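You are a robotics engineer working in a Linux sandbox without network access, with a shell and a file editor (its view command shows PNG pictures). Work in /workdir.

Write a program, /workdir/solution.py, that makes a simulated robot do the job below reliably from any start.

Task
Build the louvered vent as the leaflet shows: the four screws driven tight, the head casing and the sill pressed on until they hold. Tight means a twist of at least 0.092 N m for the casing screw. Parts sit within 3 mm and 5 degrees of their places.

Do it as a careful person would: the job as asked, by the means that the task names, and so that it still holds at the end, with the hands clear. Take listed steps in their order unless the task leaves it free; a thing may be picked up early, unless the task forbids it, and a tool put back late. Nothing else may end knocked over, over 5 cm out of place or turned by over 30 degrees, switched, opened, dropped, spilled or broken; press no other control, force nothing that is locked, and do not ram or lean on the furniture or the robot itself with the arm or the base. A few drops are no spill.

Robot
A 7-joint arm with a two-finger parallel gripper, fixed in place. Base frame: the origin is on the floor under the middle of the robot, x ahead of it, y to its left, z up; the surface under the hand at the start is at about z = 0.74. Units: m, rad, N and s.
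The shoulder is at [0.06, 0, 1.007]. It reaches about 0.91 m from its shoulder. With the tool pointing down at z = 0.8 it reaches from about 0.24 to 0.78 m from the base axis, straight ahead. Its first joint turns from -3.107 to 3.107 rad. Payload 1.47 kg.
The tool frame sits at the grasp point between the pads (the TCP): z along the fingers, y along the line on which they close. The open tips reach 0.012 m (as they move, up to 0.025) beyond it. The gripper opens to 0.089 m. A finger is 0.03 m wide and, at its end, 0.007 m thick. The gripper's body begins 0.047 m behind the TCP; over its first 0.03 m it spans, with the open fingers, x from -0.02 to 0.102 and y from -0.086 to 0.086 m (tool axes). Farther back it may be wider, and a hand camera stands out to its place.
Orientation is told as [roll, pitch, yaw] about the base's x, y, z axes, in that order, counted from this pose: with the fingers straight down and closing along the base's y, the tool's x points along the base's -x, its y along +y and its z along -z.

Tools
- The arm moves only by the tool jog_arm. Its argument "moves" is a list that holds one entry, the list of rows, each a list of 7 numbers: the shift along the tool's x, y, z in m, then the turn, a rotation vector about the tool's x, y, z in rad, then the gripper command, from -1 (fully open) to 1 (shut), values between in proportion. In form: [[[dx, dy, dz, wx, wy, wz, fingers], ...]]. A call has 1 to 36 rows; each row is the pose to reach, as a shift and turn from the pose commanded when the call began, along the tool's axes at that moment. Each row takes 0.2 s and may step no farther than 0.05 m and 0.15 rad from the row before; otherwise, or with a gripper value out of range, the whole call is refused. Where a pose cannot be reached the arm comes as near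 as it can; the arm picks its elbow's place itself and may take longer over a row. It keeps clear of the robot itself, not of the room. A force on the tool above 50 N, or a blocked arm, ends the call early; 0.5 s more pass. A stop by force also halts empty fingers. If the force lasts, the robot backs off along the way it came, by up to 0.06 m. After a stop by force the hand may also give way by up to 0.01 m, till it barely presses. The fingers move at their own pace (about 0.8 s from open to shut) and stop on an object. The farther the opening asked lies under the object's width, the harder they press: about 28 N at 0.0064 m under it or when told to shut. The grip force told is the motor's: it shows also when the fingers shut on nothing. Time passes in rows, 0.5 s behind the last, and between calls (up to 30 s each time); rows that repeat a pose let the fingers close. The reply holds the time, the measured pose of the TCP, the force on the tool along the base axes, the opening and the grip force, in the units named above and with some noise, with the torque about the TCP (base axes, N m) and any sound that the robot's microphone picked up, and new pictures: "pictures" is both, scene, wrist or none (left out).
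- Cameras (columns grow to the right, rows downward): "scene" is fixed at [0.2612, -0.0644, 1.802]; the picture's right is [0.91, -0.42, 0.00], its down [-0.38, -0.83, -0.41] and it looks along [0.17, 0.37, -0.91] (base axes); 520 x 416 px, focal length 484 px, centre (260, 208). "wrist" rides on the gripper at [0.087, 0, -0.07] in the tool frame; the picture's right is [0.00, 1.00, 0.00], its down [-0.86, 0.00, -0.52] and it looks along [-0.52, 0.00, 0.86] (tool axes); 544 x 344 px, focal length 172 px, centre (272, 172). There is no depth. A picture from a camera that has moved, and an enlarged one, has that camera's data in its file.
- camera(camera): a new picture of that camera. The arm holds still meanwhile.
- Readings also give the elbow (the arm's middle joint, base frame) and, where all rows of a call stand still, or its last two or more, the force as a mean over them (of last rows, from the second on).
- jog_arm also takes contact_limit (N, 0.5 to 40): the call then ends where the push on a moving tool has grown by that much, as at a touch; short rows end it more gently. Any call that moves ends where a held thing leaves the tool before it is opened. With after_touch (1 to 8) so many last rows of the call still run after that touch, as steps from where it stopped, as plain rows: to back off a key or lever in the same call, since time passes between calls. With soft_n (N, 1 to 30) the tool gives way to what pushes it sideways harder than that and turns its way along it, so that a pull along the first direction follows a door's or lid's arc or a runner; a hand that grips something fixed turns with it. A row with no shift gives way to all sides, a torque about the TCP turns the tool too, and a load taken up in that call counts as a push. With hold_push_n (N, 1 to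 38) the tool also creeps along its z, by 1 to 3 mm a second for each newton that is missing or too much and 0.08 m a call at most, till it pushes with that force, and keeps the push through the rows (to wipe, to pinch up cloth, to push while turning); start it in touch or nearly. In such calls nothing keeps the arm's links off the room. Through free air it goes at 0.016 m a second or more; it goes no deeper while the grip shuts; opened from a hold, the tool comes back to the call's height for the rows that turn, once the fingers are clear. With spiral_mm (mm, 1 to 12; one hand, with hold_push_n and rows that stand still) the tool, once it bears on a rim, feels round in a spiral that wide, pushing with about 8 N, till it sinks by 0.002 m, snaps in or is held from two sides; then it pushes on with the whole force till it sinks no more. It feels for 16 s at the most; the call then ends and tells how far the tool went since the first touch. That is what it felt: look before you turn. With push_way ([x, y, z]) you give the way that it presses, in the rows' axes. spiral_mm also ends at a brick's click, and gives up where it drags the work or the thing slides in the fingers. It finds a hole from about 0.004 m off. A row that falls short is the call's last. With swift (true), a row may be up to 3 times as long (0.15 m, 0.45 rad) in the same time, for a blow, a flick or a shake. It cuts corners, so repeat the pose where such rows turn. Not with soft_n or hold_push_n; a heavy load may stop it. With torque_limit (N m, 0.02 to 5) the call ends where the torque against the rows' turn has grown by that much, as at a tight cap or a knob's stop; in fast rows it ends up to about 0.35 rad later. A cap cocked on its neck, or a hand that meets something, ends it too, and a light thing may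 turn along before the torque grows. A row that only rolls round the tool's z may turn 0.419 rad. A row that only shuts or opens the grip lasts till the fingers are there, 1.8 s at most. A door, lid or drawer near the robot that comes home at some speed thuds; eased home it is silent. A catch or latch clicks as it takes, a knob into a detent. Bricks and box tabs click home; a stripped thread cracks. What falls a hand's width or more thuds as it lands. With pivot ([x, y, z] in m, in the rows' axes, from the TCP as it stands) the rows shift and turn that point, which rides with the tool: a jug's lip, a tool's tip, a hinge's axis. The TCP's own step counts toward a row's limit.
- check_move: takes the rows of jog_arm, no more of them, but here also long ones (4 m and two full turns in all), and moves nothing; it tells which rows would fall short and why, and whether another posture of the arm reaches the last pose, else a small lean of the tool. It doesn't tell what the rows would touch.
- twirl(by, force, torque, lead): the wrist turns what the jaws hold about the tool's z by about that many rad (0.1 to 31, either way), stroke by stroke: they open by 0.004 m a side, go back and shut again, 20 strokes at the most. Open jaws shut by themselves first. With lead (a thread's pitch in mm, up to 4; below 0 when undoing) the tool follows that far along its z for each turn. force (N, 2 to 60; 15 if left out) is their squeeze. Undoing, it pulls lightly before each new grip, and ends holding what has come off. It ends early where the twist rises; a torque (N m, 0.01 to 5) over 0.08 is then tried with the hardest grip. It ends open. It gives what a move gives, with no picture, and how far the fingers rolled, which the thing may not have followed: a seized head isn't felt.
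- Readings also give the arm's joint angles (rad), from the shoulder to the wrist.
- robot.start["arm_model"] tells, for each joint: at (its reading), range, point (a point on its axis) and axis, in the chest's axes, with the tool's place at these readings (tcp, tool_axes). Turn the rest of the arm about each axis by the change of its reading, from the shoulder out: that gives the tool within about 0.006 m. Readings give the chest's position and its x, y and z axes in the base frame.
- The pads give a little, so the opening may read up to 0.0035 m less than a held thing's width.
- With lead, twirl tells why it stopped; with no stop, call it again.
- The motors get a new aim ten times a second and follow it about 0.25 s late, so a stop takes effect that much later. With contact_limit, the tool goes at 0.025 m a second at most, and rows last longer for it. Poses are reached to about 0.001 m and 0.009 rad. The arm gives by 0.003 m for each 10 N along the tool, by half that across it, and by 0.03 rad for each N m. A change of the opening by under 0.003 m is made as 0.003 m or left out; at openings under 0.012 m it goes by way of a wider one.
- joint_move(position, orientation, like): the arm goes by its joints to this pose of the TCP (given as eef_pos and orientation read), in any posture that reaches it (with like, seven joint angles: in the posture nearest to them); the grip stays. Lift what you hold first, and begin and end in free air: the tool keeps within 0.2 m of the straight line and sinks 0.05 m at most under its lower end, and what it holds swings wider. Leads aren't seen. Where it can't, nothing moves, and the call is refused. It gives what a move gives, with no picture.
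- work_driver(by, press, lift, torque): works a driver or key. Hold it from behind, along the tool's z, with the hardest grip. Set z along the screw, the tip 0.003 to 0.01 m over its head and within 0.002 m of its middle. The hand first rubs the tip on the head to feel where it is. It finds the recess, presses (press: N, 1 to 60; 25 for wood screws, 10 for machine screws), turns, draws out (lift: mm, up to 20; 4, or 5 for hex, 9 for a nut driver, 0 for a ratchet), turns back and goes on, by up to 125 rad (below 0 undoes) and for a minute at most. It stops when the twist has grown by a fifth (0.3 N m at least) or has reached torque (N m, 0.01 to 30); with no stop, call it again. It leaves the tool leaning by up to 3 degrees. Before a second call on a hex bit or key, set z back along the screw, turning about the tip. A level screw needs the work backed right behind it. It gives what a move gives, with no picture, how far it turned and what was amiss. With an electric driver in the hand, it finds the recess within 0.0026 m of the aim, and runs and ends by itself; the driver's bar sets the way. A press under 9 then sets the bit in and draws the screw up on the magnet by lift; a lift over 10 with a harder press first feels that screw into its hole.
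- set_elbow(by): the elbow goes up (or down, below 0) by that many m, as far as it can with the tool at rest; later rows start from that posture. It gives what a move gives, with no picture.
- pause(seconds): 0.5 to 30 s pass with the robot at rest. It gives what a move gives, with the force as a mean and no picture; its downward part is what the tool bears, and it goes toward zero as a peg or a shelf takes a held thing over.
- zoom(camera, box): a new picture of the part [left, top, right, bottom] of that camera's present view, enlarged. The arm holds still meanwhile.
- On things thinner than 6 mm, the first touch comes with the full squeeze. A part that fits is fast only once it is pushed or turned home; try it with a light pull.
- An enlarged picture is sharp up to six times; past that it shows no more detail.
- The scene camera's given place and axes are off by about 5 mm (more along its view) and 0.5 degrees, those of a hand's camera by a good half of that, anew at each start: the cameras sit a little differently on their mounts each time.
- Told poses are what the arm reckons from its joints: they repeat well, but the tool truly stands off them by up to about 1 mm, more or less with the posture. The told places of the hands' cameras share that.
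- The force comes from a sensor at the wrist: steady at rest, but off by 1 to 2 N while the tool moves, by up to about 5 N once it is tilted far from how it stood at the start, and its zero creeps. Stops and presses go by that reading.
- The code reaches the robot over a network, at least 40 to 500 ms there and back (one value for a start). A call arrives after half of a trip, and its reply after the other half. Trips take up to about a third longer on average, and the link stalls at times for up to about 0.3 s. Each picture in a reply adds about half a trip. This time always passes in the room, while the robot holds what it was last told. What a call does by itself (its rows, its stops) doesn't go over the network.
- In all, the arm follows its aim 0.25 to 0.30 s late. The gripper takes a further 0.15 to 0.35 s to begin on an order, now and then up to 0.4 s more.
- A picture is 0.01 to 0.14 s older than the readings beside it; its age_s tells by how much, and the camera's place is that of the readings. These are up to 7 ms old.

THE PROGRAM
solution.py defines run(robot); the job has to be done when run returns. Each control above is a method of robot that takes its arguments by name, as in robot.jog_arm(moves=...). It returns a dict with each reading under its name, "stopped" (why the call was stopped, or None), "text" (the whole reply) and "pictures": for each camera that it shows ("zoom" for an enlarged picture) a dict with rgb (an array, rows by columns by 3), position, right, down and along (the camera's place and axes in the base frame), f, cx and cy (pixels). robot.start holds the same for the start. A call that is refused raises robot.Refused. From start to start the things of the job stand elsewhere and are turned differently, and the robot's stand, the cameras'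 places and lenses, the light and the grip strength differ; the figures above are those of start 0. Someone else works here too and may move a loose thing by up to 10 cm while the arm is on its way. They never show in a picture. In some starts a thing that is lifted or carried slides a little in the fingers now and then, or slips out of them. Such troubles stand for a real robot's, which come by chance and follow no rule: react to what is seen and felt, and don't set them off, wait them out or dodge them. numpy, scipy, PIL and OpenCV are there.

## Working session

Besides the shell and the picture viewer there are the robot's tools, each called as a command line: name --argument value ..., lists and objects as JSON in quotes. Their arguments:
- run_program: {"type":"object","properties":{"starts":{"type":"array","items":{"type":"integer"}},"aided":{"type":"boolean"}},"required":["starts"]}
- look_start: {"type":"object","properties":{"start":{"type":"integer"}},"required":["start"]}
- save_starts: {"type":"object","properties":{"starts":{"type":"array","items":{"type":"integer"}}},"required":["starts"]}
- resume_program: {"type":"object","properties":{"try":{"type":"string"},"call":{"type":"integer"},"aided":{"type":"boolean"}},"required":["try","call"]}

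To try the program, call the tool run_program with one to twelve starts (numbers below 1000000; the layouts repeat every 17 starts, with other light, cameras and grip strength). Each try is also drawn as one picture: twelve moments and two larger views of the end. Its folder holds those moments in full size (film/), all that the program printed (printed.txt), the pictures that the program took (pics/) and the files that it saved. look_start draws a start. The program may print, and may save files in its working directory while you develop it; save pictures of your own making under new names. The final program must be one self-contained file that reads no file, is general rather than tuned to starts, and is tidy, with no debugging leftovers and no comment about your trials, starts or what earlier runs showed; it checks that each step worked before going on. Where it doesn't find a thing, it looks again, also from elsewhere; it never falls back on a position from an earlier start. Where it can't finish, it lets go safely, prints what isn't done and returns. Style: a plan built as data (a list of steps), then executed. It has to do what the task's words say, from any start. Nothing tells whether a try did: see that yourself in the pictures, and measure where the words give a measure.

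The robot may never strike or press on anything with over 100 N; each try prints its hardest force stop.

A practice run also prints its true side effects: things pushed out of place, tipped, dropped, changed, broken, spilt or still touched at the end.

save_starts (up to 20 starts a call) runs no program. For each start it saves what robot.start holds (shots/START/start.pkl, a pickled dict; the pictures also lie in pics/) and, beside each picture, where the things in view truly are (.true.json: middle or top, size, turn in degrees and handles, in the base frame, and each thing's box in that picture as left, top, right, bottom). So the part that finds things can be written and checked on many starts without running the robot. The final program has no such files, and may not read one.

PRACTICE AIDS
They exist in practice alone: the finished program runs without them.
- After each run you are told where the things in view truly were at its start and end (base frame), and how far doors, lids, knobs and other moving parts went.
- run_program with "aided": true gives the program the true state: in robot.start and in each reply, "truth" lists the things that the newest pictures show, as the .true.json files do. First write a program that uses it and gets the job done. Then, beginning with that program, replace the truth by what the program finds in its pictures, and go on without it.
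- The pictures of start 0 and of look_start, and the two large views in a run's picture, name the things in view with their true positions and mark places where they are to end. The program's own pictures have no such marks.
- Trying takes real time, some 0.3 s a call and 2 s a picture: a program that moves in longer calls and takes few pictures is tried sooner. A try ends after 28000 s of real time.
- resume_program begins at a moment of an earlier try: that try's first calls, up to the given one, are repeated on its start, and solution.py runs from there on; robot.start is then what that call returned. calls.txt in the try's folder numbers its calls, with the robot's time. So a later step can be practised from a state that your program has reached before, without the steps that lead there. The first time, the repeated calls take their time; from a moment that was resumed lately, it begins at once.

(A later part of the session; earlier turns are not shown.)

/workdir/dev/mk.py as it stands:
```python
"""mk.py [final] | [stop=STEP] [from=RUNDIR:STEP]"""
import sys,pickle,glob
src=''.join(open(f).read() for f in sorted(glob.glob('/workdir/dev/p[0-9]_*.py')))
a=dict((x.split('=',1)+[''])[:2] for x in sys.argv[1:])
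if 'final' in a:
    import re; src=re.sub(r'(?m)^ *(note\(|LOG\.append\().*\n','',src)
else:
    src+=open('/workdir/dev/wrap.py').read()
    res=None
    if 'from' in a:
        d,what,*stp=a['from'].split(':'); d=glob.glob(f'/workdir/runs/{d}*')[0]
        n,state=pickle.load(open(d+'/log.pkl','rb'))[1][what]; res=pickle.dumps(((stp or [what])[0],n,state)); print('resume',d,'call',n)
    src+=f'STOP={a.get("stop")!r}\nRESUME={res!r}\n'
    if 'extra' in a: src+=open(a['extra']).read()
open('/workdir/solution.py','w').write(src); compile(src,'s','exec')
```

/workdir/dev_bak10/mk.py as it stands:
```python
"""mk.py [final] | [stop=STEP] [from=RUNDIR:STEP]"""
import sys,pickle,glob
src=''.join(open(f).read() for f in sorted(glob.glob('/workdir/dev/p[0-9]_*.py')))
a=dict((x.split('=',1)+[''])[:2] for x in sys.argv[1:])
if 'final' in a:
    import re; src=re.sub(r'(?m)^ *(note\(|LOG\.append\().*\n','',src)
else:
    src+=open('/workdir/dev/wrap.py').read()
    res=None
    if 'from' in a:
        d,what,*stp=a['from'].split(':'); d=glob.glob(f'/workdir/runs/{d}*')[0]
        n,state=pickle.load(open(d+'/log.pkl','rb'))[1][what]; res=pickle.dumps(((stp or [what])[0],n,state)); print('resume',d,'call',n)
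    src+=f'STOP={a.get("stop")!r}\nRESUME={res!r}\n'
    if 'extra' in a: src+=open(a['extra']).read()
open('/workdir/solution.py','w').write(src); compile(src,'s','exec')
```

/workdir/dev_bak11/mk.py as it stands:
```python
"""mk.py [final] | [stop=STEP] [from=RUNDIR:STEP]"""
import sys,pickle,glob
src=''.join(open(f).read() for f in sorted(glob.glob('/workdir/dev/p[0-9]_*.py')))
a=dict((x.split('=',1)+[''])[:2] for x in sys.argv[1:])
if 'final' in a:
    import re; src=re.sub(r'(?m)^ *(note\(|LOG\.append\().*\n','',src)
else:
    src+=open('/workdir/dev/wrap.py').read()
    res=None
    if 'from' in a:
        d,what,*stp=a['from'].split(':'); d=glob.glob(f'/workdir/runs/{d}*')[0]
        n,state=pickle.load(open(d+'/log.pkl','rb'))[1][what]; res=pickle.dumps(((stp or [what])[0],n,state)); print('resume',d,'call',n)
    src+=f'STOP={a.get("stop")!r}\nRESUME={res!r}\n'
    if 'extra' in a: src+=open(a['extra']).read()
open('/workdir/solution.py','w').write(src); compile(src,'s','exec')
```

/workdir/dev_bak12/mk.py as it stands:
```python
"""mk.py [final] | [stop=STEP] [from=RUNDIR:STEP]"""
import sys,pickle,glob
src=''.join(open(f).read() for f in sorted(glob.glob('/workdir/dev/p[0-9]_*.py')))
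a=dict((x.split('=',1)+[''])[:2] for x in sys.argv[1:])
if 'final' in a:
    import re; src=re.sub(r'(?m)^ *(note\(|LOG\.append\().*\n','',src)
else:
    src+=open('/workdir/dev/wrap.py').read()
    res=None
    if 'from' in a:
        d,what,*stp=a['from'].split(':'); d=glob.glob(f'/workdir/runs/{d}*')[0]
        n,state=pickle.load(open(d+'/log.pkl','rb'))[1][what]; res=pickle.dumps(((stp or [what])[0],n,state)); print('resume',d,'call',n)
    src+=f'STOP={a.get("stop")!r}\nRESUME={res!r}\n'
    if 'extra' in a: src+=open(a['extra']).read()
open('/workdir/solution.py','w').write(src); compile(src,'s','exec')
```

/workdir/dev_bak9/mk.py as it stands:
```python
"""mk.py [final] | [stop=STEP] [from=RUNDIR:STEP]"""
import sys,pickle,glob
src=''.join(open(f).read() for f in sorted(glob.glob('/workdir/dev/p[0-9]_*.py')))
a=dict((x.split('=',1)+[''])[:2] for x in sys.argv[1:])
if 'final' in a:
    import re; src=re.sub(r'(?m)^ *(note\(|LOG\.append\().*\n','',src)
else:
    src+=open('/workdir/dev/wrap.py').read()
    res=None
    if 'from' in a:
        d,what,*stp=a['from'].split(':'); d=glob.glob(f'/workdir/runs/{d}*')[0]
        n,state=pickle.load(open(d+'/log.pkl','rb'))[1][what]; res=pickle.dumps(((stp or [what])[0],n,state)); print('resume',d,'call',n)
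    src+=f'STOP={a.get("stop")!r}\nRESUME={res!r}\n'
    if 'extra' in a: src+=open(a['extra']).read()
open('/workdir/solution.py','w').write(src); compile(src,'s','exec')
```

```bash
cd /workdir; grep -n "" runs/120_start178/log.txt | awk -F'[][]' '$2>=530 && $2<=590' | cut -d: -f2- | cut -c1-200; echo; awk -F'[][]' '$2>=548 && $2<=562' runs/120_start176/log.txt | cut -c1-260; echo;  awk -F'[][]' '$2>=200 && $2<=215' runs/120_start183/log.txt | cut -c1-200
```

```text
[530]     jog_arm {'hold_push_n': 10} stop:  ['heard: click'] F [-1.3, -1.3, 6.4] M [-0.15, 0.26, 0.62] gap 0.0422 z 0.9998
[530]    FREE 9.4 66.0
[531]    FREE 6.1 50.0
[532]    FREE 2.5 44.0
[533]    FREE 1.0 4.0
[534]    FREE 0.5 1.0000000000000002
[535]     jog_arm {'contact_limit': np.float64(3.5)} stop: stopped in row 4: touch [] F [-0.3, 0.3, -3.1] M [0.09, 0.11, -0.01] gap 0.0422 z 1.0
[535]    FREE -0.10000000000000009 3.0
[536]    FREE 0.0 5.0
[537]    FREE 0.2999999999999998 0.0
[539] == drive screw 2 t 1054.7
[542]     jog_arm {'contact_limit': 3} stop: stopped in row 9: touch [] F [0.4, -0.5, -2.1] M [0.05, -0.02, 0.0] gap 0.0422 z 0.999
[542]    feel short 3.8 tcp [ 60.   73.5 259.1] q [ 0.4  0.3 -0.1  1.7 -0.5  1.  -1.8]
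[545]    BIT 0.73082066 [0.4 0.8 0. ] [  0.3   0.4 196.1]
[547]     jog_arm {'contact_limit': 3} stop: stopped in row 7: touch [] F [-0.1, -0.5, -1.7] M [-0.01, 0.08, -0.01] gap 0.0422 z 1.0109
[547]    feel short 7.9 tcp [105.7  73.4 271. ] q [ 0.3  0.3 -0.1  1.7 -0.5  0.9 -1.9]
[547] drive [0. 0. 0.] 0.01190501222804985
[548]     jog_arm {'hold_push_n': 8} stop:  [] F [-1.0, -1.0, 3.9] M [-0.1, 0.25, 0.0] gap 0.0422 z 1.0098
[549]     jog_arm {'hold_push_n': 10} stop:  [] F [-1.1, -1.3, 5.4] M [-0.13, 0.31, 0.01] gap 0.0422 z 1.0057
[550]     jog_arm {'hold_push_n': 10} stop:  [] F [-0.7, -1.3, 5.9] M [-0.2, 0.21, 0.0] gap 0.0422 z 1.0017
[551]     jog_arm {'hold_push_n': 10} stop:  ['heard: click'] F [-0.9, -1.5, 6.2] M [-0.19, 0.3, 0.52] gap 0.0422 z 0.9999
[551]    FREE 9.2 53.0
[552]    FREE 5.4 46.0
[553]    FREE 2.4 40.0
[554]    FREE 0.7999999999999998 3.0
[556] == drive screw 3 t 1083.1
[559]     jog_arm {'contact_limit': 3} stop: stopped in row 8: touch [] F [0.9, -0.2, -3.0] M [0.0, 0.1, -0.02] gap 0.0422 z 1.0024
[559]    feel short 7.4 tcp [-59.7 -74.4 262.5] q [ 0.6  0.4  0.   1.5 -0.4  1.6 -0.9]
[562]    BIT 0.8417656 [-1.  -0.6  0. ] [  0.3   0.4 199.5]
[564]    feel short -0.0 tcp [-104.8  -74.3  266.5] q [ 0.7  0.5  0.   1.3 -0.4  1.7 -0.9]
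[564] drive [0. 0. 0.] 0.0039837883101049056
[565] PRINT drive screw 3: the screw is not tight
[569]     jog_arm {'contact_limit': 3} stop: stopped in row 9: touch [] F [0.5, -0.3, -2.2] M [-0.02, 0.1, -0.02] gap 0.0422 z 1.006
[569]    feel short 7.6 tcp [-54.9 -74.2 266.1] q [ 0.6  0.4  0.   1.5 -0.4  1.6 -0.9]
[572]    BIT 0.8422391 [-4.6 -0.  -0. ] [  0.3   0.4 203.1]
[574]     jog_arm {'contact_limit': 3} stop: stopped in row 7: touch [] F [0.5, 0.2, -2.5] M [0.15, 0.05, -0.02] gap 0.0422 z 1.018
[574]    feel short 7.9 tcp [-105.8  -74.4  278.1] q [ 0.6  0.5  0.   1.3 -0.4  1.7 -0.9]
[574] drive [0. 0. 0.] 0.011918254580041624
[575]     jog_arm {'hold_push_n': 8} stop:  [] F [0.0, -0.1, 3.7] M [0.08, 0.22, -0.01] gap 0.0422 z 1.0162
[576]     jog_arm {'hold_push_n': 10} stop:  [] F [-0.2, -0.1, 4.5] M [0.01, 0.25, -0.01] gap 0.0422 z 1.0125
[577]     jog_arm {'hold_push_n': 10} stop:  [] F [-0.3, -0.2, 6.1] M [-0.02, 0.27, 0.0] gap 0.0422 z 1.0085
[578]     jog_arm {'hold_push_n': 10} stop:  ['heard: click'] F [-0.5, -0.4, 5.8] M [-0.02, 0.23, 0.5] gap 0.0422 z 1.007
[578]    FREE 9.2 50.0
[579]    FREE 3.3 43.0
[580]    FREE 0.8999999999999999 41.0
[581]    FREE 0.19999999999999973 13.0
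[582]    FREE -0.20000000000000018 3.0
[583]     jog_arm {'contact_limit': 3} stop: stopped in row 2: touch [] F [0.4, -0.1, -2.4] M [0.13, 0.11, 0.01] gap 0.0422 z 1.0075
[583]    FREE 1.0 1.0
[584]    FREE 0.7999999999999998 1.0
[585]    FREE 0.2999999999999998 0.0
[587] == drive screw 4 t 1128.4
[590]     jog_arm {'contact_limit': 3} stop: stopped in row 9: touch [] F [0.4, -0.2, -2.4] M [0.01, 0.12, 0.0] gap 0.0422 z 1.0061
[590]    feel short 4.1 tcp [ 60.  -74.1 266.2] q [ 0.4  0.1 -0.   1.8 -0.5  1.4 -1.1]

[554]     jog_arm {'hold_push_n': 10, 'spiral_mm': 4} stop:  [] F [0.7, 14.9, 1.5] M [0.38, 0.05, 0.86] gap 0.0238 z 0.8285
[554]    SPIRAL 4.577207495032876 [ 1.8 -1.   4.6]
[556]    FOLLOW fell short q [109.  59.   3. 154.  -2. 102.  37.] want [112.  59.   0. 156.   0.  99.  33.] off (np.float64(0.009786844644441677), np.float64(0.04378134135259177)) t: 988.8 | eef_pos: [0.3342, 0.5453, 0.8543] | orientation: [0.009, -0.012, -2.3
[556] PRINT sill: the arm was stopped on its way: fell short
[560]     jog_arm {'contact_limit': 4} stop: stopped in row 10: touch [] F [0.6, -0.8, -0.6] M [0.05, 0.03, 0.0] gap 0.0231 z 0.8357
[560]    feel short 13.8 tcp [-155.6   10.3   95.6] q [ 1.1  0.6  0.   1.6 -0.   0.9  0.3]

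[203]     jog_arm {'contact_limit': 6} stop: stopped in row 2: touch [] F [0.2, -0.9, 0.7] M [0.04, 0.05, 0.02] gap 0.0 z 0.8127
[203]    feel short 5.2 tcp [-80.4   4.5  72.5] q [ 1.1  0.3 -0.1  2.3  1.1  0.3 -0.7]
[204] == measure the frame once more t 396.4
[206]    hole [-105.8   75.6   49.3]
[207]    hole [105.   73.8  49.3]
[208]    hole [-105.1  -74.2   49.3]
[209]    hole [105.  -74.1  49.3]
[209]    LOCATE [-0.3  0.3  0. ] -0.11285695506374824 1.1455796636929516
[209] PRINT measure the frame once more: the frame's holes could not be measured
[212]    hole [-104.5   73.2   49.3]
[213]    hole [104.8  74.   49.3]
[214]    hole [-104.9  -73.8   49.3]
[215]    hole [105.1 -73.8  49.3]
[215]    LOCATE [ 0.1 -0.1  0. ] 0.06641144820304963 0.5946329356386425
[215] == far side casing t 402.2
```

```bash
cd /workdir; awk -F'[][]' '$2>=540 && $2<=580' runs/120_start176/log.txt | cut -c1-220; sed -n 150,335p dev/p1_core.py
```

```text
[541]    feel short -0.7 tcp [ 332.5 -135.4   33.9] q [ 0.5  0.5 -0.3  2.1  0.2  0.7 -0.7]
[542]    shut sill True 22.8 tool z [  -0.    0. -100.]
[546]     jog_arm {'contact_limit': 4} stop: stopped in row 10: touch [] F [0.8, -1.3, -1.2] M [0.08, 0.04, 0.04] gap 0.0228 z 0.8357
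[546]    feel short 13.8 tcp [-156.4    9.4   95.6] q [ 1.1  0.6  0.   1.6 -0.   0.9  0.3]
[554]     jog_arm {'hold_push_n': 10, 'spiral_mm': 4} stop:  [] F [0.7, 14.9, 1.5] M [0.38, 0.05, 0.86] gap 0.0238 z 0.8285
[554]    SPIRAL 4.577207495032876 [ 1.8 -1.   4.6]
[556]    FOLLOW fell short q [109.  59.   3. 154.  -2. 102.  37.] want [112.  59.   0. 156.   0.  99.  33.] off (np.float64(0.009786844644441677), np.float64(0.04378134135259177)) t: 988.8 | eef_pos: [0.3342, 0.5453, 0.8
[556] PRINT sill: the arm was stopped on its way: fell short
[560]     jog_arm {'contact_limit': 4} stop: stopped in row 10: touch [] F [0.6, -0.8, -0.6] M [0.05, 0.03, 0.0] gap 0.0231 z 0.8357
[560]    feel short 13.8 tcp [-155.6   10.3   95.6] q [ 1.1  0.6  0.   1.6 -0.   0.9  0.3]
[566]     jog_arm {'contact_limit': 3} stop: stopped in row 8: touch [] F [0.3, -0.7, -0.2] M [0.02, 0.07, 0.02] gap 0.0231 z 0.8372
[566]    feel short 9.3 tcp [-159.2   17.1   97.1] q [ 1.1  0.6  0.   1.6 -0.   1.   0.4]
[569]     jog_arm {'contact_limit': 4} stop: stopped in row 6: touch [] F [0.1, -0.8, -0.4] M [0.06, 0.01, 0.01] gap 0.0231 z 0.8359
[569]    feel short 8.7 tcp [-155.8    9.9   95.8] q [ 1.1  0.6  0.1  1.6 -0.   0.9  0.3]
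[573]     jog_arm {'hold_push_n': 10, 'spiral_mm': 4} stop: stopped in row 4: it sank and bears again, or is held from two sides; the commanded pose is now the measured one [] F [0.2, -0.4, 0.1] M [0.04, 0.04, 0.01] gap 
[573]    SPIRAL 0.49793995890756726 [ 1.4 -0.3  0.5]
[579]     jog_arm {'contact_limit': 4} stop: stopped in row 8: touch [] F [0.3, -0.7, -0.4] M [0.06, 0.03, 0.02] gap 0.0 z 0.8427
[579]    feel short 8.6 tcp [-156.5    0.1  102.6] q [ 1.1  0.6  0.1  1.7 -0.   0.9  0.4]
[580]     jog_arm {'hold_push_n': 12} stop:  [] F [-2.4, -5.0, 12.5] M [-0.15, 0.16, 0.0] gap 0.0 z 0.8424
        """The joint angles of the arm's usual posture at a pose, or None."""
        wrist = pose.p - 0.25 * pose.z
        if np.linalg.norm(wrist - self.shoulder) > 0.73:
            return None
        q = np.array([self.outward(wrist), 0.5, 0.0, 1.5, 0.0, 1.1, 0.0])
        tool = self.forward(q)[0]
        q[6] = np.arctan2(pose.x @ tool.y, pose.x @ tool.x)
        return self.solve(pose, q)

    def ease(self, q):
        """How far a posture is from the arm's limits, in rad; below 0 it is out of reach."""
        if q is None:
            return -1.0
        return min((q - self.low).min(), (self.high - q).min(), q[3] - 0.55, (self.high[3] - q[3]) / 2,
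                   q[5] - 0.15, 1.9 - abs(q[4]))


class Arm:
    """Moves the tool by poses in the base frame.

    zeros: how far the joints stand off their readings; offset: how far the tool does for that reason.
    """

    OPEN = 0.089

    def __init__(self, robot):
        self.robot = robot
        self.model = Kinematics(robot.start)
        self.fingers, self.sounds = -1.0, []
        self.zeros, self.offset = np.zeros(7), np.zeros(3)
        self._read(robot.start)
        self.aim, self.readings = self.tool, 1

    def _read(self, reply):
        self.reply = reply
        R = Rotation.from_euler("xyz", reply["orientation"]).as_matrix() @ TOOL_DOWN
        self.tool = Pose(reply["eef_pos"], R) + self.offset
        self.q = np.array(reply["joint angles"])
        self.force = np.array(reply["force"])
        self.moment = np.array(reply["moment"])
        self.gap = reply["finger_gap"]
        self.sounds += [line for line in reply.get("text", "").splitlines() if line.startswith("heard")]

    def _jog(self, poses, **options):
        """One call. Rows count from the commanded pose, which is tracked in self.aim."""
        rows = []
        for pose in poses:
            step = self.aim.inv() @ pose
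            rows.append([*map(float, step.p), *map(float, turn_of(step.R)), self.fingers])
        before = self.aim
        self._read(self.robot.jog_arm(moves=[rows], **options))
        distance, angle = self.tool.gap_to(poses[-1])
        yielding = "hold_push_n" in options or "soft_n" in options
        if self.reply["stopped"] and not yielding and "contact_limit" in options:
            way = poses[-1].p - before.p
            share = (self.tool.p - before.p) @ way / max(way @ way, 1e-12)
            self.aim = before.toward(poses[-1], np.clip(share, 0, 1))
            self.readings = min(self.readings, 4)
        elif self.reply["stopped"] or yielding or distance > 0.008 or angle > 0.06:
            self.aim, self.readings = self.tool, 1
        else:
            self.aim = poses[-1]
        return self.reply["stopped"]

    def follow(self, poses, step=0.045, spin=0.14, hold=0, **options):
        """Go through the poses on straight lines. Tells why the arm was stopped, or None."""
        rows, last = [], self.aim
        for pose in poses:
            distance, angle = last.gap_to(pose)
            count = max(1, int(np.ceil(max(distance / step, angle / spin) - 1e-6)))
            rows += [last.toward(pose, (k + 1) / count) for k in range(count)]
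            last = pose
        rows += [last] * hold
        while rows:
            count, spun = 1, 0.0
            while count < min(36, len(rows)) and spun < 2.5:
                spun += rows[count - 1].gap_to(rows[count])[1]
                count += 1
            stopped = self._jog(rows[:count], **options)
            if stopped or self.aim.gap_to(rows[count - 1])[0] > 1e-4:
                return stopped or "fell short"
            rows = rows[count:]
        return None

    def move(self, pose, **options):
        return self.follow([pose], **options)

    def glide(self, poses, **options):
        """A move through free air, whose end also refines the tracked command and the offset."""
        stopped = self.follow(poses, **options)
        if stopped:
            raise Trouble(f"the arm was stopped on its way: {stopped}")
        self.readings = min(self.readings + 1, 8)
        self.aim = self.aim.toward(self.tool, 1 / self.readings)
        change = self.model.forward(self.q + self.zeros)[0].p - self.model.forward(self.q)[0].p - self.offset
        self.aim, self.tool, self.offset = self.aim + change, self.tool + change, self.offset + change

    def unwinding(self):
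        """The postures by which the arm regains its usual one; none if it has not drifted from it."""
        usual = self.model.posture(self.aim)
        if usual is None or np.abs(self.q - usual).max() < 0.6:
            return []
        return np.linspace(self.q, usual, 12)

    def unwind(self):
        orientation = Rotation.from_matrix(self.aim.R @ TOOL_DOWN).as_euler("xyz")
        with suppress(self.robot.Refused):
            self._read(self.robot.joint_move(position=self.aim.p.tolist(), orientation=orientation.tolist(),
                                             like=self.model.posture(self.aim).tolist()))
            self.aim, self.readings = self.tool, 1

    def set_gap(self, gap):
        self.fingers = float(np.clip(1 - 2 * gap / self.OPEN, -1, 1))
        self._jog([self.aim])
        return self.gap

    def heard(self, sound):
        """Whether a sound was heard since self.sounds was last cleared."""
        return any(sound in line for line in self.sounds)

    def bear_down(self, force, rows, **options):
        self.move(self.aim, hold=rows, hold_push_n=force, push_way=(self.aim.R.T @ -Z).tolist(), **options)

    def ease_off(self, height, **options):
        """Rise from a push, in which the command lay deeper than the tool."""
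        self.move(self.aim + height * Z, **options)
        self.aim, self.readings = self.tool, 1

    def raised(self, pose, height):
        """A pose lifted to a height, and drawn in toward the shoulder as far as the reach demands."""
        inward = unit((self.model.shoulder - pose.p) * (1, 1, 0))
        for draw in np.arange(0, 0.2, 0.02):
            raised = pose + max(0, height - pose.p[2]) * Z + draw * inward
            if raised.gap_to(pose)[0] < 1e-6 or self.model.ease(self.model.posture(raised)) > 0.05:
                return raised
        return pose + max(0, height - pose.p[2]) * Z

    def routes(self, start, goal, height, level):
        """The ways from above one pose to above another: by the joints, or straight with the load kept level."""
        first, last = self.raised(start, height), self.raised(goal, height)
        q0, q1 = self.model.posture(first), self.model.posture(last)
        if q0 is None or q1 is None:
            return
        if start is self.aim:
            q0[6] += 2 * np.pi * np.round((self.q[6] - q0[6]) / (2 * np.pi))
        distance = first.gap_to(last)[0]
        if not level:
            count = max(1, int(np.abs(q1 - q0).max() / 0.1), int(distance / 0.04))
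            yield [first, *(self.model.forward(q0 + (q1 - q0) * k / count)[0] for k in range(1, count)), last]
            return
        change = last.R @ first.R.T
        tilt = turn_between(change[2], Z)
        nearest = Pose(R=change @ turn(-tilt)).yaw
        for twist in (nearest, nearest - np.copysign(2 * np.pi, nearest)):
            count = max(1, int(np.hypot(twist, np.linalg.norm(tilt)) / 0.11), int(distance / 0.025))
            way = [Pose(first.p + share * (last.p - first.p), turn(share * twist * Z) @ turn(share * tilt) @ first.R)
                   for share in np.linspace(0, 1, count + 1)]
            postures = [q0] + [self.model.posture(pose) for pose in way[1:]]
            if all(self.model.ease(q) > 0 for q in postures[1:-1]) and np.abs(np.diff(postures, axis=0)).max() < 0.5:
                yield way


def finger_reach(gap):
    """How far the fingertips reach beyond the TCP."""
    return (25 - 13 * (gap / Arm.OPEN) ** 2.5) * MM


def hand_blocks(gap):
    """The corners of the two fingers and of the palm, in the tool's axes."""
    finger = np.array([(x * MM, gap / 2 + y * MM, finger_reach(gap) - back * MM)
                       for x in (-16, 16) for y, back in ((0, 0), (8, 0), (0, 60), (22, 60))])
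    palm = np.array([(x, y, z) for x in (-28, 30) for y in (-75, 75) for z in (-45, -90)]) * MM
    return finger, finger * (1, -1, 1), palm


def hand_spheres(gap):
    """The hand as spheres in the tool's axes: rows of x, y, z and radius."""
    inner, tip, knuckle = gap / MM / 2, finger_reach(gap) / MM, 48 + 26 * gap / Arm.OPEN
    half = [(x, inner + 3.5, tip - back, 3.5) for x in (-12.5, -6, 0, 6, 12.5) for back in (3.5, 12, 22)]
    half += [(x, inner + 9, tip - back, 4) for x in (-4, 4) for back in (10, 17, 25, 34)]
    half += [(x, y, z, radius) for x in (-7, 7) for y, z, radius in (
        (inner + 8, tip - 48, 9), ((inner + 8 + knuckle) / 2, -36, 11), (knuckle, -45, 12), (knuckle, -62, 12))]
    half += [(x, y, z, 14) for x in (-14, 16) for y in (12, 38) for z in (-59, -80)]
    half += [(-42, 8, -94, 14), (-42, 8, -121, 14), (0, 13, -110, 40), (0, 13, -145, 40), (0, 0, -190, 50),
             (0, 0, -247, 65), (55, 0, -100, 18), (91, 0, -84, 23), (91, 0, -102, 23)]
    return np.r_[half, np.array(half) * (1, -1, 1, 1)] * MM
```

```bash
cd /workdir/dev; python3 mk.py final; cp ../solution.py ../final_120.py; python3 mk.py
```

```text
(no output)
```

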